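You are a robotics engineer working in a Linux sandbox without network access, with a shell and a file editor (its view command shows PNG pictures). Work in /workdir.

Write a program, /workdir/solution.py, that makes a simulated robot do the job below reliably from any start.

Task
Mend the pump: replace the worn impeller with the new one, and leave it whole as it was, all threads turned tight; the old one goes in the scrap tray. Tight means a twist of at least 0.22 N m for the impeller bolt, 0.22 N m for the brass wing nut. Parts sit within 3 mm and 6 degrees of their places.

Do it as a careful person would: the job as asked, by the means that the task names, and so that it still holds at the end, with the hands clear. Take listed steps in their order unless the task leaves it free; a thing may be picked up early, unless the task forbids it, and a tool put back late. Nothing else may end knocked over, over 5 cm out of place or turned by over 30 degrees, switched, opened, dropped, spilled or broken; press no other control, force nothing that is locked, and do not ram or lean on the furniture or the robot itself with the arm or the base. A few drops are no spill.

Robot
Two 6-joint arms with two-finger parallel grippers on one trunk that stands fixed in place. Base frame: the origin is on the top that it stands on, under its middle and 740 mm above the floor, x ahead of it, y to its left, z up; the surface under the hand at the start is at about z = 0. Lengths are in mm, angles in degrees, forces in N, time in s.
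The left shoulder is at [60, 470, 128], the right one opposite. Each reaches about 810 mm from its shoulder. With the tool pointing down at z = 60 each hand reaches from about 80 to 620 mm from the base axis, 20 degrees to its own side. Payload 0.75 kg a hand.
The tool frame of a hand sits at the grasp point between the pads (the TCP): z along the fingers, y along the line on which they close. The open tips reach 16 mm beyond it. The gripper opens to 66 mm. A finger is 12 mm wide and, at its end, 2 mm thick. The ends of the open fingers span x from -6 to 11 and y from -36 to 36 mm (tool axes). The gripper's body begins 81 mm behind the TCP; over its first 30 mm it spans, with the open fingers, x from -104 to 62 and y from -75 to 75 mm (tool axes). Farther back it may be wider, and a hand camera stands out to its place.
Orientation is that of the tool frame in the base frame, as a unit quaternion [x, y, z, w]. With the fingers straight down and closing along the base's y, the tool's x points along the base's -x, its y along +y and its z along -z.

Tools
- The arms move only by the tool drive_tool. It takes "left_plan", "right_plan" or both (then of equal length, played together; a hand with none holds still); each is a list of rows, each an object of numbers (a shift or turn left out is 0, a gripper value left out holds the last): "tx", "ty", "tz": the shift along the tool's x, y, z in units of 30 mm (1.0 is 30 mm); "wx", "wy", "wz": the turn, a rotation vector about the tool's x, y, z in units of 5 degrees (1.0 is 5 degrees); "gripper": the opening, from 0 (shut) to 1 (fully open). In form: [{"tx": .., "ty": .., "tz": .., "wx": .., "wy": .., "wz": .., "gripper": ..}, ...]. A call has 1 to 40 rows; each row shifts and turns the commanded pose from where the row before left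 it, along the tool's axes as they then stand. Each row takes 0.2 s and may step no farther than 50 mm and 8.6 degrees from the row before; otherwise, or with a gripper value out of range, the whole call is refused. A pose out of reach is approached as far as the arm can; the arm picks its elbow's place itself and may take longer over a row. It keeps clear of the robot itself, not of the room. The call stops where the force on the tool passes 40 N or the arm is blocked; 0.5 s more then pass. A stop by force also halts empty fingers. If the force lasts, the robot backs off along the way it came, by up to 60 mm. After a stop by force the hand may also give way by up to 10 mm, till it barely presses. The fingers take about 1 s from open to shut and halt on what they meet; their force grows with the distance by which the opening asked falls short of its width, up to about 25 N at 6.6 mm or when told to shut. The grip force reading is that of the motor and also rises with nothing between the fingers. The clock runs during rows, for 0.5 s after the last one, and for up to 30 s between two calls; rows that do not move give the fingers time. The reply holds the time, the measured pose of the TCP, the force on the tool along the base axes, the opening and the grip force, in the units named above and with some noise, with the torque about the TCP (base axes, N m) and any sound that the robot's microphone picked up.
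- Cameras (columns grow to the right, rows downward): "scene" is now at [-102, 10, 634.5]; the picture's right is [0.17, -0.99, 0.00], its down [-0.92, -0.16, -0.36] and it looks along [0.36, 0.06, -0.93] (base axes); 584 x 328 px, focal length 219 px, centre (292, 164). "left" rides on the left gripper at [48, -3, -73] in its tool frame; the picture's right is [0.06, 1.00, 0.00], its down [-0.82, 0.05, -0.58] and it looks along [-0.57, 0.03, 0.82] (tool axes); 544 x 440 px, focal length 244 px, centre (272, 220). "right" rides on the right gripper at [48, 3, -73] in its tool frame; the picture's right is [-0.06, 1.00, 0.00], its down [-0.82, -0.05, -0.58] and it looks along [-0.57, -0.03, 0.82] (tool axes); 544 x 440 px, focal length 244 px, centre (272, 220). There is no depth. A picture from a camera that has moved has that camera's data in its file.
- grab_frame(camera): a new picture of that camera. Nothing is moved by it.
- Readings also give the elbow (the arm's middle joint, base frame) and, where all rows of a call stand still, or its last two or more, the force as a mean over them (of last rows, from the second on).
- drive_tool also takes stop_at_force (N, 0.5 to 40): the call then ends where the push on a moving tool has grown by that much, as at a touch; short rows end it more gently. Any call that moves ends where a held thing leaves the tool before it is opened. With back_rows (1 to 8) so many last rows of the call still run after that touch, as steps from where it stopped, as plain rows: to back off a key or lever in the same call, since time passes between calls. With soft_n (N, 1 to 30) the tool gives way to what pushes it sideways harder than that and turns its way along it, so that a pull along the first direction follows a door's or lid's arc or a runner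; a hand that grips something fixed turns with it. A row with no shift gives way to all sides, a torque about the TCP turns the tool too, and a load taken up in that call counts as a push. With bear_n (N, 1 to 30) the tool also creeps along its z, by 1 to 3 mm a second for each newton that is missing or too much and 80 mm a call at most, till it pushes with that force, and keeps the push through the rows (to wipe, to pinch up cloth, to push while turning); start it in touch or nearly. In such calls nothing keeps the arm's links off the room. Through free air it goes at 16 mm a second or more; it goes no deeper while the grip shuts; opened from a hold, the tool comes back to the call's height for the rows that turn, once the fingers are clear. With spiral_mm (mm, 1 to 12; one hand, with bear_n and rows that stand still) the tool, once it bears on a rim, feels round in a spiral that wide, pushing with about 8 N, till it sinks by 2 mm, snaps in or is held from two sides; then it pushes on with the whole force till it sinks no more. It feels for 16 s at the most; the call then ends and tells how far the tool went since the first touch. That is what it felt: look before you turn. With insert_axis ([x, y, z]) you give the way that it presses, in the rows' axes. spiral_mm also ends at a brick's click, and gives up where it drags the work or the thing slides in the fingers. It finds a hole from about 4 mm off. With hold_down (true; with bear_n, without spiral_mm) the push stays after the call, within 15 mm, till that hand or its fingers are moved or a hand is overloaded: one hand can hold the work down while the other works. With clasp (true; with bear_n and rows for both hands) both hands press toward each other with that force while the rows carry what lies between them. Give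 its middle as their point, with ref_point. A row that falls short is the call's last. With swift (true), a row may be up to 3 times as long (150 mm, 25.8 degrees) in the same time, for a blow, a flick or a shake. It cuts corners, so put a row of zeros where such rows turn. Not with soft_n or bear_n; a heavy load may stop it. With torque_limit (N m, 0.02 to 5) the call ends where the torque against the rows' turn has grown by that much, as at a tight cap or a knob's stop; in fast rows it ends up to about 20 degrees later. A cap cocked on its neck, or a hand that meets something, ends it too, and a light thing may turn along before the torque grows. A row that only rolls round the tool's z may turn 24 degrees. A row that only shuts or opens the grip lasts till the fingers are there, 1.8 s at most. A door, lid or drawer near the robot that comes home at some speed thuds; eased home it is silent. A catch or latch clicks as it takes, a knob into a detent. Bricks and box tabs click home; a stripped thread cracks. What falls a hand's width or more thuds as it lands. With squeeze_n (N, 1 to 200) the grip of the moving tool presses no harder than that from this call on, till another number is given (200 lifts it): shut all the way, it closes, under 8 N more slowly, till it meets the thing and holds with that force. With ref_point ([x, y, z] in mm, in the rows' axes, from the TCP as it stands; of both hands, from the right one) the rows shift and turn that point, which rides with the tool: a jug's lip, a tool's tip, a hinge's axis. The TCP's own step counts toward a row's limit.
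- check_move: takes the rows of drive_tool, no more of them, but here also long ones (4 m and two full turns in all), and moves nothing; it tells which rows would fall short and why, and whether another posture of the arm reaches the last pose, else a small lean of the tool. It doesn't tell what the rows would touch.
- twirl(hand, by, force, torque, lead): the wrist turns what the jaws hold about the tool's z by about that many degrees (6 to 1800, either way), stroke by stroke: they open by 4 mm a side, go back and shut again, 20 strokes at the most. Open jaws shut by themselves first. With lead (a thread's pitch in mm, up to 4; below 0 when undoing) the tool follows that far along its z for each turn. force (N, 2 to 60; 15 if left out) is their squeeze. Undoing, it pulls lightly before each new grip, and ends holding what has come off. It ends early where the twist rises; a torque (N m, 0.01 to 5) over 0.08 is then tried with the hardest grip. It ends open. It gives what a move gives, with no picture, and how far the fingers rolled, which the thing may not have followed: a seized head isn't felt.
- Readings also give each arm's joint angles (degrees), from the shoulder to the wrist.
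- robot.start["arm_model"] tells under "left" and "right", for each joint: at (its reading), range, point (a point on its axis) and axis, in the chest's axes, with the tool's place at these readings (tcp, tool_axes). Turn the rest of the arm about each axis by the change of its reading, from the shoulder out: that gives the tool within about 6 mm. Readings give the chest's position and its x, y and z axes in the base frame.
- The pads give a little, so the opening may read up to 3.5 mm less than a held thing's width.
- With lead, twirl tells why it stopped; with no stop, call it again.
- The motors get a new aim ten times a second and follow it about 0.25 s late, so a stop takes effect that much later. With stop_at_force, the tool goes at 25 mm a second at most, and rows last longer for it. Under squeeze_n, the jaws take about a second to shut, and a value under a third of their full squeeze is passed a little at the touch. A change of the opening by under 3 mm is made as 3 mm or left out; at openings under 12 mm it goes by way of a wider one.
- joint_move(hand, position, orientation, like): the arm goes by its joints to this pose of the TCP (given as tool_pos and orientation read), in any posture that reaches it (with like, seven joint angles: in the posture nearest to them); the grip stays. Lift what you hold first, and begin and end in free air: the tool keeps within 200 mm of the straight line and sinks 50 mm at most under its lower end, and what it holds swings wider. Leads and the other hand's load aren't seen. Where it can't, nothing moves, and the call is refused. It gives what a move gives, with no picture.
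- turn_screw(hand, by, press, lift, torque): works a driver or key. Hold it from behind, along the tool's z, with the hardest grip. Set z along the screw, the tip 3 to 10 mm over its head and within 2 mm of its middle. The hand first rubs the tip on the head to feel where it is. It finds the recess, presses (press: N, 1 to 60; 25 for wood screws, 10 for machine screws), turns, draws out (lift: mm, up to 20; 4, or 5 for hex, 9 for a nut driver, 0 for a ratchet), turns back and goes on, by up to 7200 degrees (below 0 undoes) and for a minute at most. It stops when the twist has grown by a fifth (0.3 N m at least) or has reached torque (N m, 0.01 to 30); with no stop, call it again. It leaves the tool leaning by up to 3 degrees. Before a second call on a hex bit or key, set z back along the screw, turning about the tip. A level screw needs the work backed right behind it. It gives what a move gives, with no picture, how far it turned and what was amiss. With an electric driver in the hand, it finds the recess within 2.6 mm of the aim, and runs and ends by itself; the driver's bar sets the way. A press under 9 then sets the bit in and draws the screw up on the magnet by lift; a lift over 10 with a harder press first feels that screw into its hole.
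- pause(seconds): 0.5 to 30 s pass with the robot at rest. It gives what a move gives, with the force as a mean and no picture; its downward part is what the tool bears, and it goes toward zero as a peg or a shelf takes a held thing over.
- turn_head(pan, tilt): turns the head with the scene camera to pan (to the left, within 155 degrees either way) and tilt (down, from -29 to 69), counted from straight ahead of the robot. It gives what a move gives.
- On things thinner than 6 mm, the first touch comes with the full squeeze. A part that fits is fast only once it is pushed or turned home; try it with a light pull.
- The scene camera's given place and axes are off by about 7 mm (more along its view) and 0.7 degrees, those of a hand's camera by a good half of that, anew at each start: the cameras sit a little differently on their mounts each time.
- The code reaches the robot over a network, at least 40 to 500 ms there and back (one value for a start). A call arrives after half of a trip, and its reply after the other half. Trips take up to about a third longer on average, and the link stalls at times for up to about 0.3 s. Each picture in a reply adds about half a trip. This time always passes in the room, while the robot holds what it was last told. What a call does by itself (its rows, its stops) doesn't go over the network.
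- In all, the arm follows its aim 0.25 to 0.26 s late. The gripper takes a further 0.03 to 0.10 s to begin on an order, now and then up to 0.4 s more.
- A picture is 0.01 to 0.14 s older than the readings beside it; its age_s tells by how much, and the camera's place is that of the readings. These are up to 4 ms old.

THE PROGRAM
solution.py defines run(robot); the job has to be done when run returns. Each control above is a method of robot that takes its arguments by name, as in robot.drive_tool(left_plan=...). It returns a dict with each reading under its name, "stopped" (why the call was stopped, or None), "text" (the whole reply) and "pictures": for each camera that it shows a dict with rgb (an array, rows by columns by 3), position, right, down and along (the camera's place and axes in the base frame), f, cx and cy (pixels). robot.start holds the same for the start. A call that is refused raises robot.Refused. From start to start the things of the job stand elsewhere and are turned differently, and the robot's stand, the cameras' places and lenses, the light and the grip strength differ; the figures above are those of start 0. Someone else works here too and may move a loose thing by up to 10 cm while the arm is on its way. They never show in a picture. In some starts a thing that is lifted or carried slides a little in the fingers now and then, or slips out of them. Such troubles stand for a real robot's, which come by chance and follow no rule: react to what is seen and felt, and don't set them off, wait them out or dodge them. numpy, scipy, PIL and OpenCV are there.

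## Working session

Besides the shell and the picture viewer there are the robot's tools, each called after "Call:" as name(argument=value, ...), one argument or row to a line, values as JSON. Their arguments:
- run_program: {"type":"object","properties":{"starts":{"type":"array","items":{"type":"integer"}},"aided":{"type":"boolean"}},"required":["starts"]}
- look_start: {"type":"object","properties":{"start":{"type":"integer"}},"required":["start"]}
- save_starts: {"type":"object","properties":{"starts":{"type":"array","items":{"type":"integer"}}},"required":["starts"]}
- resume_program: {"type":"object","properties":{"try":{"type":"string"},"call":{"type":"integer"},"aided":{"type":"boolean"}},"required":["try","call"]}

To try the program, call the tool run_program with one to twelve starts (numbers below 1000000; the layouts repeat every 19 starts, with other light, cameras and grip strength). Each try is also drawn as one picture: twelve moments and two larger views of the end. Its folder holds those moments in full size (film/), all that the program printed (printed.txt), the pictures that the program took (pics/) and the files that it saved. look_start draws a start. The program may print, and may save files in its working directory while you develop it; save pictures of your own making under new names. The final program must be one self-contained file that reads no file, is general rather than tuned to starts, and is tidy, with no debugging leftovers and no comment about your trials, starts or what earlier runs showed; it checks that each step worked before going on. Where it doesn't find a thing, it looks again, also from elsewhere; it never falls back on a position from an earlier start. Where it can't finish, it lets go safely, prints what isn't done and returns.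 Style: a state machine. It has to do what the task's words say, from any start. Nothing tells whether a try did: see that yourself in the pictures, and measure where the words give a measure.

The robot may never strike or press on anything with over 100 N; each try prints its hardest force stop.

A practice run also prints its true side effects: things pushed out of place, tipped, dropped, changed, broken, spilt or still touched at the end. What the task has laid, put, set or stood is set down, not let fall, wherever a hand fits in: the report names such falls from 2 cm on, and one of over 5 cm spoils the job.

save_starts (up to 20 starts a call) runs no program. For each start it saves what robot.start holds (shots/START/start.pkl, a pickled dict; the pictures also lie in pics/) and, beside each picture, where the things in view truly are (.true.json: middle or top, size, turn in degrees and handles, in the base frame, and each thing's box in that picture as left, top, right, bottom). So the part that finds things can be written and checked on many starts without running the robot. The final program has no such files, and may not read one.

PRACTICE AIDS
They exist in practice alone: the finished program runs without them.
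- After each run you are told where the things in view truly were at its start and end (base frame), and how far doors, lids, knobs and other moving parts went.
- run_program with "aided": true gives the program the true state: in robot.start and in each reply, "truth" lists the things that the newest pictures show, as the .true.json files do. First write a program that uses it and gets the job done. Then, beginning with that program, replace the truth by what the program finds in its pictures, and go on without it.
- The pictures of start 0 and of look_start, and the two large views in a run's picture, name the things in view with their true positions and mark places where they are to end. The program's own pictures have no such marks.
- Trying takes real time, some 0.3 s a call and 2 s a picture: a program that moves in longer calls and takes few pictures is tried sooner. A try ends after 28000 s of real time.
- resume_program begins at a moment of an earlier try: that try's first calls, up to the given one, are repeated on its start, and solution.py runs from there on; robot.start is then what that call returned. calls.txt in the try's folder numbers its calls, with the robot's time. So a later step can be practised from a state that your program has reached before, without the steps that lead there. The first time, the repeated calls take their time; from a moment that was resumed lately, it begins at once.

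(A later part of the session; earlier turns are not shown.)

```bash
cd /workdir; cat src/c_arm.py src/d_parts.py
```

```text
# ---------------------------------------------------------------- the robot


class Link:
    """The robot and its latest readings."""

    def __init__(self, robot):
        self.robot = robot
        self.reading = dict(robot.start)

    def call(self, name, **arguments):
        try:
            reply = getattr(self.robot, name)(**arguments)
        except self.robot.Refused as refusal:
            raise Trouble(f"{name} was refused: {refusal}")
        self.reading.update(reply)
        return reply

    def picture(self, camera):
        return self.call("grab_frame", camera=camera)["pictures"][camera]


class Arm:
    """One arm. Its poses are corrected for the joints' zero errors, its moves for their stiction."""

    JOINTS = [0, 1, 3, 4, 5, 6]
    WRIST = 200.0                                               # behind the TCP
    STIFFNESS = np.array([2.5, 2.4, 4.0, 0.7, 1.5, 0.2])        # N m per degree
    PLAY = np.array([0.15, 0.9, 0.4, 0.15, 0.18, 0.25])         # how far a moving joint trails its aim
    TRUST = np.array([0.15, 0.6, 0.3, 0.3, 0.3, 0.2])           # weight of the felt against the reckoned lead
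    FINE = np.array([0.06, 0.08, 0.08, 0.12, 0.12, 0.3])        # the least turn that is worth asking for
    BODY = np.array([(0, y, -96, 26) for y in (-62, -30, 0, 30, 62)]    # the gripper as balls: centre and radius
                    + [(0, s * 42, -52, 20) for s in (1, -1)] + [(3, s * 32, -18, 13) for s in (1, -1)]
                    + [(55, 0, -84, 24), (-78, 0, -135, 32), (0, 0, -150, 45), (0, 0, -200, 50)], float)

    def __init__(self, link, side):
        self.link, self.side = link, side
        self.sign = 1 if side == "left" else -1
        model = link.reading["arm_model"][side]
        chest = pose(link.reading["chest position"], np.array(link.reading["chest axes"]).T)
        axes = np.array(model["axis"])[self.JOINTS] @ chest[:3, :3].T
        self.axes = axes / np.linalg.norm(axes, axis=1, keepdims=True)
        self.points = apply(chest, np.array(model["point"])[self.JOINTS])
        self.limits = np.array(model["range"])[self.JOINTS]
        self.zero = np.array(model["at"])[self.JOINTS]
        self.home = chest @ pose(model["tcp"], Rotation.from_matrix(np.array(model["tool_axes"]).T).as_matrix())
        self.shoulder = self.points[1]
        self.bias = np.zeros(6)
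        self.aim, self.play = None, self.PLAY
        self.mount = inverse(self.reported()) @ camera_pose(link.reading["pictures"][side])
        self.wood = None

    # ---- where it is

    def read(self, name):
        return np.array(self.link.reading[f"{self.side}_{name}"])

    def opening(self):
        return float(self.read("opening"))

    def twist(self):
        """The torque with which the hand turns things anticlockwise, as seen from above."""
        return -float(self.read("ft_torque")[2])

    def reported(self):
        return pose(self.read("tool_pos"), Rotation.from_quat(self.read("orientation")).as_matrix())

    def kinematics(self, q):
        """The tool's pose at joint angles q, and its change per degree of each joint."""
        T, axes, points = np.eye(4), [], []
        for axis, point, turn in zip(self.axes, self.points, rot(self.axes * (q - self.zero)[:, None])):
            axes.append(T[:3, :3] @ axis)
            points.append(apply(T, point))
            T = T @ pose(point - turn @ point, turn)
        T = T @ self.home
        return T, np.hstack([np.radians(np.cross(axes, T[:3, 3] - np.array(points))), axes]).T

    def angles(self):
        """The true joint angles: the rounded readings, refined by the reported pose, plus the zero errors."""
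        q = self.read("joint angles")[self.JOINTS]
        T, J = self.kinematics(q)
        weighted = J.T / np.repeat([0.06, 0.04], 3) ** 2
        return q + np.linalg.solve(weighted @ J + np.eye(6) / 0.04 ** 2, weighted @ gap(T, self.reported())) + self.bias

    def tool(self):
        return self.kinematics(self.angles())[0]

    def azimuth(self, position):
        return bearing(position - self.shoulder)

    def lead(self):
        """How far each joint's aim is ahead of the joint, from the motors' torques and from what was asked."""
        T, J = self.kinematics(self.angles())
        at_wrist = np.degrees(J[:3].T) + np.cross(J[3:].T, -self.WRIST * T[:3, 2])
        torques = np.r_[at_wrist[:3] @ self.read("contact_force") / 1000, J[3:, 3:].T @ self.read("ft_torque")]
        felt = -torques / self.STIFFNESS
        if self.aim is None:
            return felt
        reckoned = self.aim - self.angles()
        return reckoned + self.TRUST * (felt - reckoned)

    # ---- what it sees

    def view(self):
        view = View(self.link.picture(self.side), self.tool() @ self.mount, self.wood)
        view.hide(finger_solid(self.opening()), self.tool())
        return view

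    def find_mount(self):
        """Finds where the hand's camera truly sits, from the open fingers over the bare bench."""
        picture = self.link.picture(self.side)
        wood = View(picture, self.tool() @ self.mount, np.zeros(3))
        between = np.s_[int(wood.centre[1]) - 100:int(wood.centre[1]) + 60, int(wood.centre[0]) - 45:int(wood.centre[0]) + 45]
        self.wood = np.array([np.median(channel[between]) for channel in (wood.light, wood.red, wood.yellow)])
        view, outline = View(picture, self.mount, self.wood), finger_outline(self.opening())
        T = search([view.edge_rating(outline)], [shift(z=z) for z in range(-14, 15, 2)], 12, 0.6)
        T, share = fit([(view, outline)], T, [6, 6, 6, 0.3, 0.3, 0.3])
        note('mount', self.side, gap(np.eye(4), T), share, self.wood)  # DEV
        if share > 0.6:
            self.mount = inverse(T) @ self.mount
        return share > 0.6

    # ---- where it can go

    def solve(self, target, q):
        """The joint angles near q for a pose, or None."""
        for _ in range(30):
            T, J = self.kinematics(q)
            error = gap(T, target)
            if np.abs(error).max() < 0.005:
                return q
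            step = np.linalg.solve(J.T @ J + 1e-4 * np.eye(6), J.T @ error)
            q = q + step * min(1, 20 / np.abs(step).max())
        return None

    def allows(self, q, margin=1.0):
        return np.all((q - self.bias > self.limits[:, 0] + margin) & (q - self.bias < self.limits[:, 1] - margin))

    def posture(self, target):
        """The joint angles for a pose, with the elbow up, or None where the arm cannot take it."""
        azimuth = self.azimuth(target[:3, 3])
        turn = wrap(bearing(-target[:3, 0]) - azimuth)
        q = self.solve(target, np.array([-self.sign * azimuth, 10, 80, 0, 90, self.sign * turn]))
        if q is None:
            return None
        q[5] = wrap(q[5])
        return q if self.allows(q) else None

    def clearance(self, T, obstacles):
        """How far the gripper at T keeps from upright cylinders (x, y, radius, top), and the forearm from the trunk."""
        balls = np.c_[apply(T, self.BODY[:, :3]), self.BODY[:, 3]][:, None]
        gaps = np.maximum(apart(balls, obstacles) - obstacles[:, 2], balls[..., 2] - obstacles[:, 3]) - balls[..., 3]
        forearm = np.linspace(balls[-1, 0, :3], self.shoulder, 20)
        return min(gaps.min(), apart(forearm, POLE).min() - POLE[2] - 35)

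    def line(self, q, target, pace):
        """Joint angles along the straight line from q to a pose, a row apart; the wrist rolls within its range."""
        start, end = self.kinematics(q)[0], self.posture(target)
        require(end is not None, f"a place is out of the {self.side} arm's reach")
        lean = np.cross(start[:3, 2], target[:3, 2])
        size = np.linalg.norm(lean)
        lean *= np.degrees(np.arctan2(size, start[:3, 2] @ target[:3, 2])) / (size + 1e-12)
        way = np.r_[target[:3, 3] - start[:3, 3], lean]
        swing = np.linalg.norm(lean) + abs(end[5] - q[5] - end[0] + q[0])
        count = int(np.ceil(max(np.linalg.norm(way[:3]) / pace, swing / 6.0, 1)))
        path, first = [], q
        for k in range(1, count + 1):
            q = self.solve(nudge(start, way * k / count), q)
            require(q is not None and self.allows(np.r_[q[:5], 0], -2), f"a way leads out of the {self.side} arm's reach")
            path.append(np.r_[q[:5], first[5] + (end[5] - first[5]) * k / count])
        return path

    # ---- how it moves

    def drive(self, rows, **options):
        """Plays rows. Gives whether a torque limit ended them; any other stop is a trouble."""
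        stopped = self.link.call("drive_tool", **{f"{self.side}_plan": rows}, **options)["stopped"]
        if stopped:
            note('   STOP', stopped)  # DEV
            self.aim = None
            require("torque_limit" in options and "torque" in stopped, stopped)
        return bool(stopped)

    def move(self, *targets, pace=35.0, rest=0):
        """Goes through poses on straight lines, leading each joint by its stiction in the way that it is to turn."""
        path = [self.angles()]
        for target in targets:
            path += self.line(path[-1], target, pace)
        anchor, turned, lead, way = path[0].copy(), path[0].copy(), self.lead(), np.zeros(6)
        before, rows = self.kinematics(anchor + lead - self.bias)[0], []
        for q in path[1:]:
            moving = np.abs(q - anchor) > self.FINE
            turning = moving & (np.sign(q - anchor) != way)
            way[moving], turned[turning], anchor[moving] = np.sign(q - anchor)[moving], anchor[turning], q[moving]
            lead = way * np.maximum(self.play, way * lead)
            after = self.kinematics(q + lead - self.bias)[0]
            rows += as_rows(inverse(before) @ after)
            before = after
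        rows += [{}] * rest
        self.aim = None
        for k in range(0, len(rows), 40):
            self.drive(rows[k:k + 40])
        dragged = way * (self.angles() - turned) > 0.6
        self.aim = self.angles() + way * self.play
        self.play = np.where(dragged, np.clip(way * self.lead(), 0.6 * self.PLAY, 1.7 * self.PLAY), self.play)
        self.aim = np.where(dragged, self.angles() + way * self.play, path[-1] + lead)

    def travel(self, target, height):
        """Rises to a height, crosses round the trunk and comes down to a pose."""
        here = self.tool()
        way = [at_height(T, max(T[2, 3], height)) for T in (here, target)]
        line = np.linspace(way[0][:3, 3], way[1][:3, 3], 21)
        nearest = np.argmin(apart(line, POLE))
        if 0 < nearest < 20 and apart(line[nearest], POLE) < 175:
            corner = np.r_[185 * heading(bearing(line[nearest] + [20, 0, 0]))[:2], line[nearest, 2]]
            way.insert(1, pose(corner, way[int(nearest > 10)][:3, :3]))
        self.move(*way[int(here[2, 3] >= height):], target, rest=2)

    def push(self, way):
        """Shifts the aim along the base's axes without turning it."""
        if self.aim is not None:
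            self.aim = self.solve(pose(way) @ self.kinematics(self.aim)[0], self.aim)
        self.drive(as_rows(pose(self.tool()[:3, :3].T @ way)))

    def glide(self, point, goal, beyond=0.0, force=4.0, near=6.0):
        """Steers a point of the hand up or down the plumb line through goal, in steps that are shortest when near.

        Ends past goal by `beyond`, or where the hand bears with `force`. Gives how far short of goal it ended."""
        frame = rot(UP * self.azimuth(goal))
        errors, free = [(apply(self.tool(), point) - goal) @ frame], []
        way = -np.sign(errors[0][2])
        load = 0  # DEV
        while way * errors[-1][2] < beyond - 0.7 and len(errors) < 90:
            size = np.clip((-way * errors[-1][2] - near) / 3, 1, 3)
            limit = size * np.array([0.5, 1])
            self.push(frame @ np.r_[np.clip(-0.6 * errors[-1][:2], -limit, limit), way * size])
            errors.append((apply(self.tool(), point) - goal) @ frame)
            load = -way * self.read("contact_force")[2]
            gained = [way * (errors[-1][2] - before[2]) for before in errors[::-1]]
            if gained[1] > 0.5:
                free.append(load)
            stalled = len(gained) > 2 and gained[2] < 0.5 * size
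            bearing_with = load - (np.median(free) if free else 12)
            if bearing_with > (force if stalled else force + 8) or len(gained) > 12 and gained[12] < 1:
                break
        note('    glide', len(errors), np.median(free) if free else None, float(load), np.round(np.array(errors[-5:]).T, 1).tolist())  # DEV
        return -way * errors[-1][2]

    def relax(self):
        """Takes the strain out of the joints, so that the hand stays put when it lets go."""
        self.move(self.tool())

    def grip(self, opening):
        self.drive([{"gripper": opening / 66}, {}])
        return self.opening()

    def roll(self, angle, pace=20.0, **options):
        """Rolls the hand about its own axis, anticlockwise as seen from above. Gives whether a torque limit ended it."""
        count = int(np.ceil(abs(angle) / pace))
        stopped = self.drive([{"wz": -angle / count / 5}] * count, **options)
        if self.aim is not None:
            self.aim[5] = self.angles()[5] + np.sign(angle) * self.sign * self.play[5]
        return stopped


class Survey:
    """Works out the pump's place and the joints' zero errors from the hands' sightings of the pump."""

    def __init__(self, arms):
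        self.arms, self.sightings = arms, []

    def add(self, arm, seen):
        """Takes in a sighting, corrects the arms and gives the pump's pose."""
        self.sightings.append((self.arms.index(arm), arm.angles() - arm.bias, inverse(arm.tool()) @ seen))
        spread = np.r_[np.tile([0.7, 0.7, 0.7, 2.5, 2.5, 2.5], 2), 50, 50, 0.7, 20]
        guess = at_height(levelled(seen), STRAINER_TOP)

        def pump_at(x):
            return nudge(guess, np.r_[x[12:15], 0, 0, x[15]])

        def misfit(x):
            errors = [gap(self.arms[k].kinematics(q + x[6 * k:6 * k + 6])[0] @ relative, pump_at(x))
                      for k, q, relative in self.sightings]
            return np.r_[(np.array(errors) / np.repeat([0.7, 0.25], 3)).ravel(), x / spread]

        x = least_squares(misfit, np.zeros(16), method="lm").x
        for k, each in enumerate(self.arms):
            each.bias, each.aim = x[6 * k:6 * k + 6], None
        note('survey', x[:12], pump_at(x)[:3, 3], 'res', np.abs(misfit(x)[:-16]).max())  # DEV
        return pump_at(x)


# ---------------------------------------------------------------- the parts


class Part:
    """A loose part: how it is seen and gripped, where it was seen last, and how it sits in the hand if it is held."""

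    GRIP_HEIGHT = 0.0       # of the pads above the part's origin
    PAD = np.zeros(3)       # the point of the hand that goes there
    LEAN = 0.0
    YAWS = range(0, 360, 15)
    OPENING, WIDTH = 52.0, 0.0
    CRUISE = 215.0          # the height at which the hand clears everything with it
    COLOUR, RADIUS, MIDDLE, FILL = "brass", 0.0, 0.0, (0.0, 0.0)    # the patch of colour that it makes

    def __init__(self, name, arm, T):
        self.name, self.arm, self.pose = name, arm, T
        self.held = None

    def grasp(self, yaw):
        """The hand's pose in the part's frame."""
        return hand(UP * self.GRIP_HEIGHT, yaw, self.LEAN) @ pose(-self.PAD)

    def grip_point(self):
        return self.pose[:3, 3] + UP * self.GRIP_HEIGHT

    def is_gripped(self):
        return abs(self.arm.opening() - self.WIDTH) < 2.5

    def spot(self, view, span, centre):
        """Finds the part roughly, by its colour, at the height where it was and within a span of a centre."""
        centre = np.r_[centre[:2], self.pose[2, 3] + self.MIDDLE]
        T, fill = view.locate(self.COLOUR, centre, span, self.RADIUS, 1 + span / 150)
        note('  spot', self.name, T[:3, 3], fill)  # DEV
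        require(self.FILL[0] < fill < self.FILL[1], f"the {self.name} is not to be seen")
        self.pose = shift(z=-self.MIDDLE) @ T

    def see(self, view, span=5.0):
        """Finds the part exactly: in the hand, within a short span of where it was, or by its colour within a long one."""
        if self.held is not None:
            self.pose = self.arm.tool() @ self.held
        if span > 30:
            self.spot(view, span, self.pose[:3, 3])
        T, share = self.align(view, min(span, 24), span > 30)
        note('  see', self.name, T[:3, 3], round(bearing(T[:3, 0])), round(tilt(T), 1), 'd', gap(self.pose, T)[:3], float(share))  # DEV
        require(share > 1, f"the {self.name} is not where it was expected")
        self.pose = T
        if self.held is not None:
            self.held = inverse(self.arm.tool()) @ T
        return T

    def align(self, view, span, any_yaw):
        """Fits the part's shape. Gives its pose, and how well it matches (1 is just enough)."""
        raise NotImplementedError


class Strainer(Part):
    GRIP_HEIGHT, OPENING, WIDTH = 19.0, 66.0, 31.1
    COLOUR, RADIUS, MIDDLE, FILL = "grey", 82.0, -6.0, (0.55, 1.2)
    HEIGHT, CRUISE = 34.0, 225.0

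    def align(self, view, span, any_yaw):
        heights, yaws = np.linspace(-span / 2, span / 2, 5), range(-90, 90, 3) if any_yaw else range(-6, 7, 2)
        guesses = [shift(z=z) @ self.pose @ spin(yaw) for z in heights for yaw in yaws]
        T = search([view.hole_rating(HOLES)], guesses, span, 1.5)
        for _ in range(2):
            T, share = fit([(view, STRAINER)], T, [30, 30, 30, 5, 5, 5])
        return T, share / 0.42


class Fastener(Part):
    """A threaded part that the fingers spin by half turns."""

    HALF_TURNS = 13         # from tight to free
    PITCH = 1.0
    LAG = 0.0               # by which it trails the fingers that undo it
    TWIST = 0.0             # the reading, with the wrist's friction in it, at which the fingers are done
    undone = 0              # half turns

    def rise(self):
        return self.PITCH / 2 * np.clip(self.undone, 0, self.HALF_TURNS)

    def count_half_turn(self, way):
        before = self.rise()
        self.undone += way
        self.pose = shift(z=self.rise() - before) @ self.pose


class Nut(Fastener):
    GRIP_HEIGHT, OPENING, WIDTH = 19.5, 52.0, 14.6
    YAWS = (0, 180)
    RADIUS, MIDDLE, FILL = 22.0, 12.0, (0.12, 0.7)
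    PITCH, LAG, TWIST = 1.25, 26.0, 0.65

    def align(self, view, span, any_yaw):
        yaws = range(-90, 90, 10) if self.held is None else range(-30, 31, 10)
        slack = [5, 5, 0.4, 0.1, 0.1, 30] if self.held is None else [5, 5, 0.8, 2, 2, 30]
        T, overlap = view.match(NUT, "brass", [self.pose @ spin(yaw) for yaw in yaws], slack)
        return T, overlap / 0.7


class Impeller(Part):
    GRIP_HEIGHT, PAD, LEAN, OPENING, WIDTH = 16.5, np.array([4, 0, 11.5]), 22.0, 45.0, 25.3
    RADIUS, MIDDLE, FILL = 40.0, 6.0, (0.6, 1.25)

    def align(self, view, span, any_yaw):
        T = search([view.edge_rating(IMPELLER)], [shift(z=z) @ self.pose for z in (-3, 0, 3)], span, 0.8)
        T, share = fit([(view, IMPELLER)], T, [5, 5, 4, 3, 3, 0.1] if self.held is not None else [5, 5, 4, 1, 1, 0.1])
        return T, share / 0.4


class WornImpeller(Impeller):
    COLOUR = "rust"


class Bolt(Fastener):
    GRIP_HEIGHT, OPENING, WIDTH = 4.8, 34.0, 18.4
    TWIST = 0.16

    def grip_point(self):
        """The fingers take more of the collar as it rises off the impeller's hub."""
        return super().grip_point() - UP * 0.45 * self.rise()

    def align(self, view, span, any_yaw):
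        steps = np.arange(-span, span + 0.1, 3)
        guesses = [shift(x, y) @ self.pose for x in steps for y in steps]
        T, overlap = view.match(BOLT, "steel", guesses, [5, 5, 0.4, 0.1, 0.1, 0.1])
        return T, overlap / 0.72


class Key(Part):
    GRIP_HEIGHT, LEAN, OPENING, WIDTH = 106.5, 30.0, 45.0, 13.9
    YAWS, CRUISE = (0, 180), 280.0
    COLOUR, RADIUS, MIDDLE, FILL = "yellow", 42.0, 108.0, (0.07, 0.6)

    def align(self, view, span, any_yaw):
        if self.held is None:
            T, overlap = view.match(KEY_HANDLE, "brass", [self.pose], [9, 9, 0.5, 0.1, 0.1, 10])
            return T, overlap / 0.75
        grip = self.pose @ shift(z=self.GRIP_HEIGHT)
        swings = [grip @ pose(turn=rot([a, b, 0])) @ shift(z=-self.GRIP_HEIGHT)
                  for a in np.arange(-5, 5.1, 0.5) for b in np.arange(-9, 9.1, 0.6)]
        return self.fit_shaft([view], search([view.edge_rating(view.facing(KEY_SHAFT, self.pose))], swings, 0, 1), 0.5)

    def fit_shaft(self, views, T, slide):
        """Fits the shaft of the held key, which may swing about the grip and slide in it a little."""
        down = np.r_[0, 0, -self.GRIP_HEIGHT, np.zeros(7)]
        sights = [(view, view.facing(KEY_SHAFT, T) + down) for view in views]
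        grip, share = fit(sights, T @ shift(z=self.GRIP_HEIGHT), [slide] * 3 + [4, 4, 0.1], (3, 2, 2, 1.5, 1.5))
        return grip @ shift(z=-self.GRIP_HEIGHT), share / 0.45


class Tray(Part):
    COLOUR, RADIUS, MIDDLE, FILL = "red", 68.0, 18.0, (0.6, 1.3)

    def align(self, view, span, any_yaw):
        steps = np.linspace(-span, span, 5)
        guesses = [upright(self.pose[:3, 3] + [x, y, 0], yaw) for x in steps for y in steps for yaw in range(0, 90, 10)]
        T, overlap = view.match(TRAY, "red", guesses, [9, 9, 0.02, 0.01, 0.01, 10])
        return T, overlap / 0.7
```

```bash
cd /workdir; sed -n 1,330p src/e_job.py
```

```text
# ---------------------------------------------------------------- the job


class Job:
    """The state machine. Each state is a method that gives the next state, or raises Trouble and is tried again."""

    KEY_TWIST = 0.62    # the reading, with the wrist's friction in it, at which the bolt is surely tight
    VISITS = 3          # to one state, at the most

    def __init__(self, robot):
        self.link = Link(robot)
        self.left, self.right = self.arms = [Arm(self.link, side) for side in ("left", "right")]
        self.strainer = Strainer("strainer", self.left, shift(150, 0, STRAINER_TOP))
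        self.key = Key("hex key", self.right, shift(150, 0, KEY_TIP))
        self.new = Impeller("new impeller", self.right, shift(150, 0, 0))
        self.tray = Tray("scrap tray", self.right, shift(150, 0, TRAY_FLOOR))
        self.worn = WornImpeller("worn impeller", self.right, None)
        self.bolt = Bolt("impeller bolt", self.left, None)
        self.nuts = [Nut(f"{arm.side} wing nut", arm, None) for arm in self.arms]
        self.parts = [self.strainer, self.key, self.new, self.worn, self.bolt, *self.nuts]
        self.nut = self.nuts[0]
        self.pump = self.key_home = self.wood = self.leaflet = None
        self.scene_error = np.zeros(3)
        self.parking, self.seats = {}, {}
        self.closing = False

    # ---- looking

    def scene(self):
        picture = self.link.picture("scene")
        view = View(picture, pose(-self.scene_error) @ camera_pose(picture), self.wood)
        self.wood = view.wood
        return view

    def spot_from_above(self, *parts):
        """Finds parts anywhere on the bench with the head's camera, turning the head if need be."""
        for pan in (0, -25, 25):
            if abs(self.link.reading["head pan, tilt"][0] - pan) > 1:
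                self.link.call("turn_head", pan=pan, tilt=66)
            view = self.scene()
            try:
                for part in parts:
                    part.spot(view, 360, [150, 0])
                return view
            except Trouble as trouble:
                complaint = trouble
        raise complaint

    def find(self, part, span=12, arm=None):
        """Finds a part with a hand's camera, near its last place or else farther off."""
        view = (arm or part.arm).view()
        try:
            return part.see(view, span)
        except Trouble:
            return part.see(view, 130)

    def on_pump(self, x, z):
        return at_height(self.pump @ shift(x), z)

    def obstacles(self):
        """What stands on the bench, as upright cylinders (x, y, radius, top)."""
        things = [POLE, (*self.pump[:2, 3], 86, HOUSING_TOP), (*apply(self.pump, [-30, -100, 0])[:2], 22, 125),
                  (*self.tray.pose[:2, 3], 80, 30), *self.leaflet]
        things += [(*self.on_pump(x, 0)[:2, 3], 5, STUD_TOP) for x in (-STUD, STUD)]
        things += [(*arm.shoulder[:2], *size) for arm in self.arms for size in ((110, 20), (65, 180))]
        things += [(*apply(self.key_home, [x, 0, 0])[:2], 14, 122) for x in (-26, 0, 26)]
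        return np.array(things, float)

    def choose_parking(self, view):
        """Free places on the bench, near the pump, for the strainer and the nuts."""
        grid = level_grid((-100, 520), (-560, 560), 0, 4)
        paper = cv2.blur(view.chart("paper", grid), (5, 5)) > 0.6
        self.leaflet = [(x, y, 10, 265) for x, y, _ in grid[::5, ::5][paper[::5, ::5]] if x > 0]
        taken = cv2.medianBlur((view.chart("wood", grid) < 0.5).astype(np.uint8), 3)
        taken |= apart(grid, self.pump[:3, 3]) < 115
        room = 4 * cv2.distanceTransform(np.pad(1 - taken, 1), cv2.DIST_L2, 5)[1:-1, 1:-1]
        for part, need in ((self.strainer, 76), (self.nuts[0], 40), (self.nuts[1], 40)):
            reach = apart(grid, part.arm.shoulder)
            usable = (room > need) & (reach > 190) & (reach < 470) & (grid[..., 0] > 15)
            require(usable.any(), f"there is no room for the {part.name}")
            score = np.minimum(room, 110) - 0.1 * apart(grid, self.pump[:3, 3])
            self.parking[part] = grid[usable][np.argmax(score[usable])]
            distance = apart(grid, self.parking[part])
            room = np.minimum(room, distance - 45) * (distance > 135)
        note('parking', *self.parking.values())  # DEV

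    # ---- handling

    def load(self, arm):
        """The part that an arm holds, or None."""
        return next((part for part in self.parts if part.arm is arm and part.held is not None), None)

    def travel(self, arm, target):
        """Goes to a pose over everything on the bench, or straight there if it is just above or below."""
        nearby = apart(arm.tool()[:3, 3], target[:3, 3]) < 25 and np.linalg.norm(gap(arm.tool(), target)[3:]) < 25
        arm.travel(target, 0 if nearby else (self.load(arm) or Part).CRUISE)

    def rest(self, arm):
        lean = (self.load(arm) or Part).LEAN
        self.travel(arm, hand([230 + 3 * lean, arm.sign * 450, 320], 0, lean))

    def best_pose(self, arm, candidates, hover):
        """Of hand poses that would all do, the one in reach that keeps clearest of things and is easiest on the arm."""
        obstacles, rated = self.obstacles(), []
        for T in candidates:
            postures = [arm.posture(shift(z=z) @ T) for z in (0, hover)]
            if all(q is not None for q in postures):
                rated.append((min(arm.clearance(T, obstacles), 25) - 0.05 * abs(postures[0][5]), len(rated), T))
        require(rated, f"a place is out of the {arm.side} arm's reach")
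        note('  best', float(max(rated)[0]), round(bearing(-max(rated)[2][:3, 0])))  # DEV
        return max(rated)[2]

    def reach_for(self, part, yaws=None):
        """Brings the open hand round a part, following it if it has been moved. Yaws are those allowed to the hand."""
        arm = part.arm
        arm.grip(part.OPENING)
        for _ in range(4):
            before = levelled(part.pose)
            turns = part.YAWS if yaws is None else np.array(yaws) - bearing(before[:3, 0])
            grasp = self.best_pose(arm, [before @ part.grasp(turn) for turn in turns], 50)
            self.travel(arm, shift(z=50) @ grasp)
            change = gap(before, levelled(self.find(part)))
            turn = change[5] if yaws is None else 0
            if np.linalg.norm(change[:2]) < 10 and abs(turn) < 10:
                break
        turned = rot(UP * turn) @ grasp[:3, :3]
        arm.move(pose(part.grip_point() + UP * 22 - turned @ part.PAD, turned))
        part.see(arm.view())
        require(arm.glide(part.PAD, part.grip_point(), near=3) < 3, f"the hand does not get down to the {part.name}")

    def close_on(self, part):
        """Shuts the fingers on a part. On the bolt they may have met the hub below its collar, or the cap above."""
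        for _ in range(4 if part is self.bolt else 1):
            excess = part.arm.grip(0) - part.WIDTH
            if part.is_gripped():
                return
            note('  missed', part.arm.opening())  # DEV
            if part is self.bolt:
                part.arm.grip(part.OPENING)
                part.pose = shift(z=1.6 if excess > 0 else -2.5) @ part.pose
                part.arm.glide(part.PAD, part.grip_point(), beyond=0.4)
        raise Trouble(f"the fingers have missed the {part.name}")

    def take_hold(self, part):
        """Grips the part that the hand is round, and notes how it sits in the fingers."""
        self.close_on(part)
        if part is not self.key:
            part.see(part.arm.view())
        part.held = inverse(part.arm.tool()) @ levelled(part.pose)

    def lift(self, part, by):
        """Draws the held part straight up. Gives whether it came."""
        arm = part.arm
        short = arm.glide(part.held[:3, 3], apply(arm.tool(), part.held[:3, 3]) + UP * by, near=-9)
        require(part.is_gripped(), f"the {part.name} has slipped out of the fingers")
        return short < 3

    def pick(self, part, lift, yaws=None):
        if part.held is None:
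            self.reach_for(part, yaws)
            self.take_hold(part)
            self.seats.setdefault(part, levelled(part.pose))
            require(self.lift(part, lift), f"the {part.name} does not come up")

    def carry(self, part, goals, hover):
        """Carries the held part over the handiest of the goals, and looks how it sits in the hand by then."""
        arm = part.arm
        self.travel(arm, shift(z=hover) @ self.best_pose(arm, [goal @ inverse(part.held) for goal in goals], hover))
        require(part.is_gripped(), f"the {part.name} has slipped out of the fingers")
        view = arm.view()
        part.see(view)
        return view

    def lower(self, part, place, near=6.0, force=3.0, within=4.0):
        """Lowers the held part until it rests, which has to be within so much of the place's height."""
        short = part.arm.glide(part.held[:3, 3], place, beyond=9, force=force, near=near)
        require(part.is_gripped(), f"the {part.name} has slipped out of the fingers")
        require(short < within, f"the {part.name} stops {short:.0f} mm above its place")

    def let_go(self, part):
        arm = part.arm
        if part.held is not None:
            part.pose, part.held = levelled(arm.tool() @ part.held), None
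        arm.relax()
        arm.grip(part.OPENING)
        arm.move(shift(z=45) @ arm.tool(), pace=15)

    def park(self, part, goals):
        """Sets a part down on the bench, and looks how it stands."""
        self.pick(part, 16)
        self.carry(part, goals, 28)
        self.lower(part, goals[0][:3, 3], near=9, within=10)
        self.let_go(part)
        self.find(part)
        self.rest(part.arm)

    @staticmethod
    def any_way_round(place):
        return [upright(place, yaw) for yaw in range(0, 360, 15)]

    # ---- turning threads by hand

    def thread(self, part):
        """Where the bolt or a nut sits when it is screwed home."""
        return self.on_pump(0, BOLT_TOP) if part is self.bolt else self.on_pump(part.arm.sign * STUD, STRAINER_TOP)

    def first_yaw(self, part):
        """The hand's yaw at the clockwise end of its strokes, which keep its overhang away from the trunk."""
        return part.arm.azimuth(self.thread(part)[:3, 3]) - 90 + 30 * part.arm.sign

    def stroke_left(self, part):
        """How far the hand has yet to roll to the clockwise end of its stroke."""
        return wrap(bearing(-part.arm.tool()[:3, 0]) - self.first_yaw(part) - 90) + 90

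    def sight_thread(self, part, yaw):
        """Hovers over a thread. Gives the view, and from the part beneath where the bolt or nut sits when it is home."""
        arm, home = part.arm, self.thread(part)
        self.travel(arm, hand(home[:3, 3] + UP * (part.GRIP_HEIGHT + 42), yaw))
        view = arm.view()
        if part is self.bolt:
            beneath = self.new if self.closing else self.worn
            beneath.pose = self.on_pump(0, IMPELLER_SEAT)
            return view, beneath.see(view, 8)[:3, 3] + UP * (BOLT_TOP - IMPELLER_SEAT)
        self.strainer.pose = self.pump
        return view, apply(self.strainer.see(view, 8), [arm.sign * STUD, 0, 0])

    def grip_on_thread(self, part):
        """Grips the bolt or a nut that is on its thread, somewhere within the hand's stroke."""
        part.arm.grip(part.OPENING)
        yaw = self.first_yaw(part)
        view, home = self.sight_thread(part, yaw + 90 * (part is not self.bolt))
        part.pose = pose(home + UP * part.rise())
        if part is not self.bolt:
            yaw += (bearing(part.see(view)[:3, 0]) + 20 - yaw) % 180 - 20
        self.reach_for(part, [yaw])
        self.close_on(part)

    def regrip(self, part, way):
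        """After half a turn, anticlockwise if way is 1: opens the fingers, rolls back and follows the thread."""
        arm = part.arm
        arm.grip(part.OPENING)
        arm.roll(-180 * way)
        part.count_half_turn(way)
        if not -1.8 < arm.tool()[2, 3] - part.grip_point()[2] < 1.0:
            arm.glide(part.PAD, part.grip_point())
        self.close_on(part)

    def unscrew(self, part):
        """Spins a gripped part off its thread by half turns, and draws it off once it is free."""
        arm = part.arm
        arm.roll(180 - self.stroke_left(part))
        while part.undone < part.HALF_TURNS + 8:
            self.regrip(part, 1)
            arm.roll(180)
            note('  undo', part.undone, arm.twist(), arm.opening(), arm.tool()[:3, 3] - part.pose[:3, 3])  # DEV
            if part.undone >= part.HALF_TURNS and (part.undone - part.HALF_TURNS) % 2 == 0:
                part.held = inverse(arm.tool()) @ upright(part.pose[:3, 3], bearing(-arm.tool()[:3, 0]) - part.LAG)
                if self.lift(part, 16):
                    part.undone = 0
                    return
                part.held = None
                arm.relax()
        raise Trouble(f"the {part.name} does not come off")

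    def set_on_thread(self, part):
        """Stands the bolt or a nut on its thread, and leaves the fingers pressing it down lightly."""
        self.pick(part, 16)
        view, home = self.sight_thread(part, self.first_yaw(part) + 180)
        require(part.is_gripped(), f"the {part.name} has slipped out of the fingers")
        part.see(view)
        start = home + UP * part.PITCH / 2 * part.HALF_TURNS
        self.lower(part, start, near=9)
        part.pose, part.held, part.undone = pose(start), None, part.HALF_TURNS

    def stroke(self, part):
        """Half a turn clockwise, in small steps wherever the twist rises. Gives whether the part got tight."""
        arm, wary = part.arm, 0
        for _ in range(70):
            left = self.stroke_left(part)
            if left < 4:
                break
            if wary > 0 or -arm.twist() > 0.13:
                arm.roll(-3)
                wary -= 1
                note('  tight', arm.twist(), arm.opening(), left, self.truth(part))  # DEV
            else:
                wary = 5 * arm.roll(-left, 20 if part.undone > 3 else 8, torque_limit=0.12)
            if -arm.twist() > part.TWIST:
                return True
        return False

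    def screw_down(self, part):
        """Spins a part that is on its thread down until it is tight, and lets go. Gives whether it got tight."""
        if not part.is_gripped():
            self.grip_on_thread(part)
        tight = self.stroke(part)
        if not tight:
            part.arm.relax()
        while not tight and part.undone > -5:
            self.regrip(part, -1)
            tight = self.stroke(part)
            note('  screw', part.undone, part.arm.twist(), part.arm.opening(), part.arm.tool()[:3, 3] - part.pose[:3, 3], self.truth(part))  # DEV
        self.let_go(part)
        return tight

    def truth(self, part): return ''  # DEV

    # ---- the key

    def key_at(self, tip, yaw):
        return upright(tip, yaw) @ inverse(self.key.held)

    def key_yaws(self):
        """The yaws through which the right hand can swing the key over the bolt."""
        top = self.thread(self.bolt)[:3, 3]
        yaws = [yaw for yaw in self.right.azimuth(top) + np.arange(-20, 56, 5)
                if self.right.posture(self.key_at(top + UP * 35, yaw)) is not None]
        require(len(yaws) > 8, "the key cannot be swung far enough")
        return yaws

    def sight_key(self, top):
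        """Looks at the bolt and the key's tip from three sides. Gives the bolt's top as the right arm has it."""
        left, right, key, views = self.left, self.right, self.key, []
        looks = [hand(top - 80 * heading(yaw) + UP * 78, yaw, 45) for yaw in left.azimuth(top) + np.arange(-35, 36, 5)]
        looks = [T for T in looks if left.posture(T) is not None and left.clearance(T, self.obstacles()) > 5]
        require(len(looks) > 5, "there is no room to look at the key")
        left.grip(66)
        for look in (looks[0], looks[len(looks) // 2], looks[-1]):
```

```bash
cd /workdir; sed -n 331,610p src/e_job.py; cat harness.py off.py zoom.py
```

```text
            left.travel(look, 0 if views else Part.CRUISE)
            view, self.bolt.pose = left.view(), pose(top)
            view.camera = inverse(right.tool()) @ pose(top - self.bolt.see(view, 6)[:3, 3]) @ view.camera
            views.append(view)
        for view in views:
            view.camera = right.tool() @ view.camera
        felt = right.tool() @ key.held
        ratings = [view.edge_rating(view.facing(KEY_SHAFT, felt)) for view in views]
        seen = search(ratings, [shift(z=z) @ felt for z in np.arange(-6, 6.1, 0.5)], 8, 0.5)
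        seen, share = key.fit_shaft(views, seen, 3)
        note('  sight', seen[:3, 3] - top, 'd', gap(felt, seen), float(share), [round(bearing(-T[:3, 0])) for T in (looks[0], looks[-1])])  # DEV
        require(share > 1, "the key's tip is not to be seen")
        key.held = inverse(right.tool()) @ pose(felt[:3, 3], seen[:3, :3])
        return top + felt[:3, 3] - seen[:3, 3]

    def swing_key(self, way, wanted):
        """Sets the key on the bolt and swings it, anticlockwise if way is 1, under a light push: it drops in where it fits.

        Ends early at the wanted twist. Gives how far the key turned in the socket, and the most twist."""
        arm, key, top = self.right, self.key, self.thread(self.bolt)[:3, 3]
        self.carry(key, [at_height(self.key_home, BLOCK_TOP)], 55)
        yaws = self.key_yaws()[::way]
        self.travel(arm, self.key_at(top + UP * 30, yaws[0]))
        arm.glide(key.held[:3, 3], top + UP * 10, near=-3)
        top = self.sight_key(top)
        short = arm.glide(key.held[:3, 3], top, beyond=6, near=9)
        self.rest(self.left)
        require(-5.2 < short < 1.5, "the key has missed the socket")
        turned, twists = 0.0, []
        for yaw in np.arange(yaws[0], yaws[-1], 4 * way) + 4 * way:
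            arm.move(self.key_at(top - UP * 6.5, yaw), rest=2)
            depth = top[2] - apply(arm.tool(), key.held[:3, 3])[2]
            twists.append(way * arm.twist())
            note('  swing', round(yaw), apply(arm.tool(), key.held[:3, 3]) - top, twists[-1], self.truth(self.bolt))  # DEV
            require(key.is_gripped() and depth < 5.5, "the key has slipped")
            turned += 4 * (depth > 2.3)
            if twists[-1] > wanted or way > 0 and turned > 45:
                break
        arm.move(self.key_at(top - UP * 4, yaw - 5 * way))
        require(self.lift(key, 16), "the key sticks in the socket")
        return turned, max(twists)

    # ---- states

    def look_over_bench(self):
        for arm in self.arms:
            arm.grip(66)
            self.rest(arm)
        view = self.spot_from_above(self.strainer, self.key, self.new, self.tray)
        studs = view.locate("brass", self.strainer.pose[:3, 3] + UP * 14, 2, 72)[0]
        self.pump, self.key_home = upright(self.strainer.pose[:3, 3], bearing(studs[:3, 0]) % 180), self.key.pose
        note('pump yaw', bearing(self.pump[:3, 0]))  # DEV
        self.choose_parking(view)
        return self.calibrate_cameras

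    def calibrate_cameras(self):
        for arm, place in ((self.left, self.parking[self.strainer]), (self.right, self.parking[self.nuts[1]])):
            for yaw in arm.azimuth(place) + np.array([0, -30, 30, -60]):
                self.travel(arm, hand(place + UP * 150 - 40 * heading(yaw), yaw))
                if arm.find_mount():
                    break
            else:
                raise Trouble(f"the {arm.side} camera does not show its fingers")
            self.rest(arm)
        return self.survey_pump

    def survey_pump(self):
        survey = Survey(self.arms)
        for arm in self.arms[::-1]:
            for back, rise, yaw, lean in ((90, 90, 90, 15), (50, 60, 30, 10)):
                self.travel(arm, hand(self.pump[:3, 3] + [0, arm.sign * back, rise], -arm.sign * yaw, lean))
                self.strainer.pose = self.pump
                seen = self.find(self.strainer, 30 if back > 50 else 10, arm)
                self.pump = survey.add(arm, seen @ spin(180 * (seen[1, 0] < 0)))
            self.rest(arm)
        self.strainer.pose = self.pump
        self.spot_from_above(self.strainer)
        self.scene_error = self.scene_error + self.strainer.pose[:3, 3] - self.pump[:3, 3]
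        view = self.spot_from_above(self.key, self.new, self.tray)
        self.key.pose = self.key_home = upright(self.key.pose[:3, 3], wrap(bearing(self.key.pose[:3, 0]), 180))
        self.choose_parking(view)
        return self.undo_nut

    def undo_nut(self):
        if self.nut.held is None:
            self.grip_on_thread(self.nut)
            self.unscrew(self.nut)
        return self.park_nut

    def park_nut(self):
        self.park(self.nut, self.any_way_round(self.parking[self.nut]))
        if self.nut is self.nuts[0]:
            self.nut = self.nuts[1]
            return self.undo_nut
        self.strainer.pose = self.pump
        return self.lift_strainer

    def lift_strainer(self):
        self.pick(self.strainer, 25, [-90])
        return self.park_strainer

    def park_strainer(self):
        strainer = self.strainer
        self.park(strainer, [upright(self.parking[strainer] + UP * strainer.HEIGHT, bearing(self.pump[:3, 0]))])
        return self.take_key

    def take_key(self):
        key, arm = self.key, self.right
        if key.held is None:
            self.reach_for(key)
            self.key_home = key.pose = key.pose @ spin(180 * (key.pose[:3, 0] @ arm.tool()[:3, 0] > 0))
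            self.take_hold(key)
        require(self.lift(key, 45), "the key sticks in its block")
        return self.tighten_bolt if self.closing else self.loosen_bolt

    def loosen_bolt(self):
        return self.return_key if self.swing_key(1, 0.9)[0] > 35 else self.loosen_bolt

    def tighten_bolt(self):
        return self.return_key if self.swing_key(-1, self.KEY_TWIST)[1] > self.KEY_TWIST else self.tighten_bolt

    def return_key(self):
        key, arm = self.key, self.right
        if key.held is not None:
            mouth = at_height(self.key_home, BLOCK_TOP)
            self.carry(key, [mouth], 55)
            arm.move(mouth @ shift(-18, 8, 32) @ inverse(key.held), rest=2)
            view = arm.view()
            mouth = search([view.edge_rating(KEY_HOLE)], [mouth], 12, 0.5)
            mouth, share = fit([(view, KEY_HOLE)], mouth, [5, 5, 0.3, 0.1, 0.1, 0.1])
            note('  hole', gap(self.key_home, mouth), float(share))  # DEV
            require(share > 0.6, "the key's hole is not to be seen")
            arm.move(mouth @ shift(z=24) @ inverse(key.held))
            for miss in (0, 3.5, -3.5, 7, -7):
                if arm.glide(key.held[:3, 3], apply(mouth, [miss, 0, 0]), beyond=11) < -7:
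                    break
                self.lift(key, 14)
            else:
                raise Trouble("the key misses its hole")
            self.lower(key, apply(at_height(mouth, KEY_TIP), [miss, 0, 0]), near=3, within=7)
            self.let_go(key)
        key.pose = self.key_home
        self.find(key)
        self.rest(arm)
        return self.seat_strainer if self.closing else self.undo_bolt

    def undo_bolt(self):
        bolt, arm = self.bolt, self.left
        if bolt.held is None:
            self.grip_on_thread(bolt)
            arm.roll(45)
            if arm.twist() > 0.17:
                self.let_go(bolt)
                self.rest(arm)
                return self.take_key
            self.unscrew(bolt)
        self.rest(arm)
        self.worn.pose = self.on_pump(0, IMPELLER_SEAT)
        return self.lift_worn_impeller

    def impeller_yaws(self):
        """The yaws at which the right hand reaches the shaft."""
        return self.right.azimuth(self.pump[:3, 3]) + np.array([0, -8, -16])

    def lift_worn_impeller(self):
        self.spot_from_above(self.tray)
        self.pick(self.worn, 30, self.impeller_yaws())
        self.seats.setdefault(self.right, self.right.tool())
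        return self.scrap_worn_impeller

    def scrap_worn_impeller(self):
        worn, tray, arm = self.worn, self.tray, self.right
        self.pick(worn, 30)
        view = self.carry(worn, self.any_way_round(tray.pose[:3, 3]), 60)
        view.hide(IMPELLER_BULK, worn.pose)
        try:
            place = tray.see(view, 20)[:3, 3]
        except Trouble:
            self.rest(arm)
            self.spot_from_above(tray)
            raise
        arm.move(pose(place + UP * 45 - worn.pose[:3, 3]) @ arm.tool())
        self.lower(worn, place, near=4, within=10)
        self.let_go(worn)
        require(apart(self.find(worn)[:3, 3], place) < 18, "the worn impeller is not in the tray")
        self.rest(arm)
        return self.seat_new_impeller

    def seat_new_impeller(self):
        new, arm, seat = self.new, self.right, self.seats[self.worn][:3, 3]
        if new.held is None:
            self.spot_from_above(new)
            self.pick(new, 15)
        yaw = bearing(self.seats[arm][:3, 0]) - bearing(arm.tool()[:3, 0]) + bearing((arm.tool() @ new.held)[:3, 0])
        self.carry(new, [upright(seat, yaw)], 45)
        self.lower(new, seat, near=22, force=5)
        self.let_go(new)
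        return self.check_new_impeller

    def check_new_impeller(self):
        seat = self.seats[self.worn]
        self.travel(self.right, pose(seat[:3, 3] + UP * 72, self.seats[self.right][:3, :3]))
        seated = np.linalg.norm(gap(seat, self.find(self.new))[:3]) < 4
        self.rest(self.right)
        self.closing = seated
        return self.start_bolt if seated else self.seat_new_impeller

    def start_bolt(self):
        self.set_on_thread(self.bolt)
        return self.screw_bolt

    def screw_bolt(self):
        self.screw_down(self.bolt)
        self.rest(self.left)
        return self.take_key

    def seat_strainer(self):
        strainer, seat = self.strainer, self.seats[self.strainer]
        self.pick(strainer, 10)
        self.carry(strainer, [seat, seat @ spin(180)], 35)
        self.lower(strainer, seat[:3, 3], near=18, force=5)
        self.let_go(strainer)
        require(np.linalg.norm(gap(seat, self.find(strainer))[:3]) < 4, "the strainer does not sit")
        self.nut = self.nuts[0]
        return self.start_nut

    def start_nut(self):
        self.set_on_thread(self.nut)
        return self.tighten_nut

    def tighten_nut(self):
        require(self.screw_down(self.nut), f"the {self.nut.name} does not get tight")
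        self.rest(self.nut.arm)
        if self.nut is self.nuts[0]:
            self.nut = self.nuts[1]
            return self.start_nut
        return None

    # ---- running

    def back_off(self):
        """After a trouble: brings the hands clear, with what they still hold."""
        for arm in self.arms:
            part = self.load(arm)
            if part is not None and not (part.is_gripped() and (arm.tool()[2, 3] > 290 or self.lift(part, 40))):
                part.held = part = None
            if part is None and arm.tool()[2, 3] < 290:
                arm.relax()
                arm.grip(min(arm.opening() + 18, 66))
                arm.move(shift(z=40) @ arm.tool(), pace=15)
            self.rest(arm)

    def run(self, state=None):
        state, visits, troubled = state or self.look_over_bench, Counter(), False
        while state is not None:
            self.checkpoint(state)  # DEV
            visits[state.__name__, self.nut] += 1
            if visits[state.__name__, self.nut] > self.VISITS:
                return
            try:
                if troubled:
                    self.back_off()
                state, troubled = state(), False
            except Trouble as trouble:
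                print(f"{state.__name__}: {trouble}")
                note('TROUBLE', trouble)  # DEV
                troubled = True

    def checkpoint(self, state): pass  # DEV


def run(robot):
    Job(robot).run()
"""dev harness: logs, checkpoints, annotated views"""
import sys, os, pickle, traceback, numpy as np, cv2
import core
np.set_printoptions(precision=2, suppress=True, linewidth=220)
def start(robot, resume=None, until=None, patch=None, truth=False, state=None):
    LOG=open('log.txt','w'); views=[]; J=[None]
    def note(*a): print(*[round(float(x),2) if isinstance(x,(float,np.floating)) else x for x in a],file=LOG,flush=True)
    core.note=note
    call0=core.Link.call
    def call(self,name,**k):
        r=call0(self,name,**k); self.calls=getattr(self,'calls',0)+1
        for l in r['text'].split('\n'):
            if 'sound' in l or 'heard' in l or 'microphone' in l: note('   SOUND',l[:150])
        return r
    core.Link.call=call
    init0=core.View.__init__
    def init(self,*a,**k):
        init0(self,*a,**k)
        if J[0] is not None: self.n=J[0].link.calls; self.truth=J[0].link.reading.get('truth'); views.append(self)
    core.View.__init__=init
    def flush():
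        os.makedirs('v',exist_ok=True)
        for v in views:
            if not hasattr(v,'fits') and not hasattr(v,'matched'): continue
            im=cv2.resize(v.rgb,None,fx=2,fy=2,interpolation=cv2.INTER_CUBIC).copy()
            last={}
            for o,T,ok in getattr(v,'fits',[]): last[len(o)]=(o,T,ok)
            for o,T,ok in last.values():
                for u,k in zip(v.trace(o,T)[1],ok):
                    if abs(u).max()<5000: cv2.circle(im,(int(u[0]*2),int(u[1]*2)),1,(0,255,0) if k else (255,0,0),-1)
            if hasattr(v,'matched'):
                for P in v.matched[0]: cv2.polylines(im,[cv2.convexHull((v.project(core.apply(v.matched[1],P))*2).clip(-5000,5000).astype(np.int32))],True,(0,255,255),1)
            cv2.imwrite(f'v/{v.n:04d}.jpg',im[...,::-1],[1,88])
        pickle.dump({v.n:(cv2.imencode('.png',v.rgb)[1],v.camera,v.focal,v.centre,v.wood,np.packbits(v.clear>.5),v.truth) for v in views},open(f'v/raw{J[0].link.calls:04d}.pkl','wb'))
        views.clear()
    class Stop(Exception): pass
    def checkpoint(self,st):
        flush(); l=self.link; r,l.robot=l.robot,None; rd=l.reading; l.reading={k:v for k,v in rd.items() if k!='pictures'}
        pickle.dump((self,st.__name__),open(f'cp{l.calls:04d}_{st.__name__}.pkl','wb')); l.robot,l.reading=r,rd
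        note('==',st.__name__,'call',l.calls,'t',rd['t'])
        if st.__name__==until and l.calls>first: raise Stop()
    core.Job.checkpoint=checkpoint
    def tr(self,part):
        if not truth: return ''
        r=self.link.call('grab_frame',camera=part.arm.side if part is not self.bolt or self.key.held is None else 'right')
        nm=part.name.split()[-1]; ts=[t for t in r.get('truth',[]) if t['name'].endswith(nm) and 'centre' in t]
        ts.sort(key=lambda t:core.apart(t['centre'],part.pose[:3,3]))
        return [(t['centre'],t['yaw'],t['tilt']) for t in ts[:1]]
    core.Job.truth=tr
    if resume:
        job,name=pickle.load(open('/workdir/runs/'+resume,'rb')); job.link.robot=robot; job.link.reading.update(robot.start)
    else:
        job=core.Job(robot); name='look_over_bench'; job.link.calls=0
    J[0]=job; first=job.link.calls
    try:
        if patch: patch(job,note)
        if state!='none': job.run(getattr(job,state or name))
    except Stop: pass
    except Exception: traceback.print_exc(limit=-4,file=sys.stdout)
    flush(); note('end call',job.link.calls,'t',job.link.reading['t'])
import pickle,numpy as np
from core import *
np.set_printoptions(precision=1,suppress=True,linewidth=200)
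class Fake:
    def __init__(s,n): s.start=pickle.load(open(f'/workdir/shots/{n}/start.pkl','rb'))
def arms(n=14):
    l=Link(Fake(n)); return Arm(l,'left'),Arm(l,'right')
import glob,cv2
def raw(run):
    out={}
    for f in sorted(glob.glob(f'/workdir/runs/{run}*/v/raw*.pkl')): out.update(pickle.load(open(f,'rb')))
    return out
def mkview(r):
    rgb=cv2.imdecode(r[0],1); v=View(dict(rgb=rgb,f=r[2],cx=r[3][0],cy=r[3][1]),r[1],r[4]); v.clear=np.unpackbits(r[5])[:v.clear.size].reshape(v.clear.shape).astype(np.float32); v.truth=r[6]; return v
import sys; from off import *
from vis0 import show
# zoom.py run:n ...  -> crop round the last fit in the overlay picture
ims=[]
for a in sys.argv[1:]:
    run,n=a.split(':')[:2]; h=int((a.split(':')+[80])[2]); im=cv2.imread(glob.glob(f'runs/{run}*/v/{int(n):04d}.jpg')[0])[...,::-1]
    m=((im[...,1]>200)&(im[...,0]<90))|((im[...,0]>220)&(im[...,1]<50)&(im[...,2]<50)); y,x=np.nonzero(m); c=[int(np.median(y)),int(np.median(x))] if len(y) else [440,544]
    im=np.pad(im,((h,h),(h,h),(0,0)))[c[0]:c[0]+2*h,c[1]:c[1]+2*h][::-1,::-1]; ims.append(cv2.resize(im,(320,320),interpolation=cv2.INTER_CUBIC))
show(ims,min(4,len(ims)))
```

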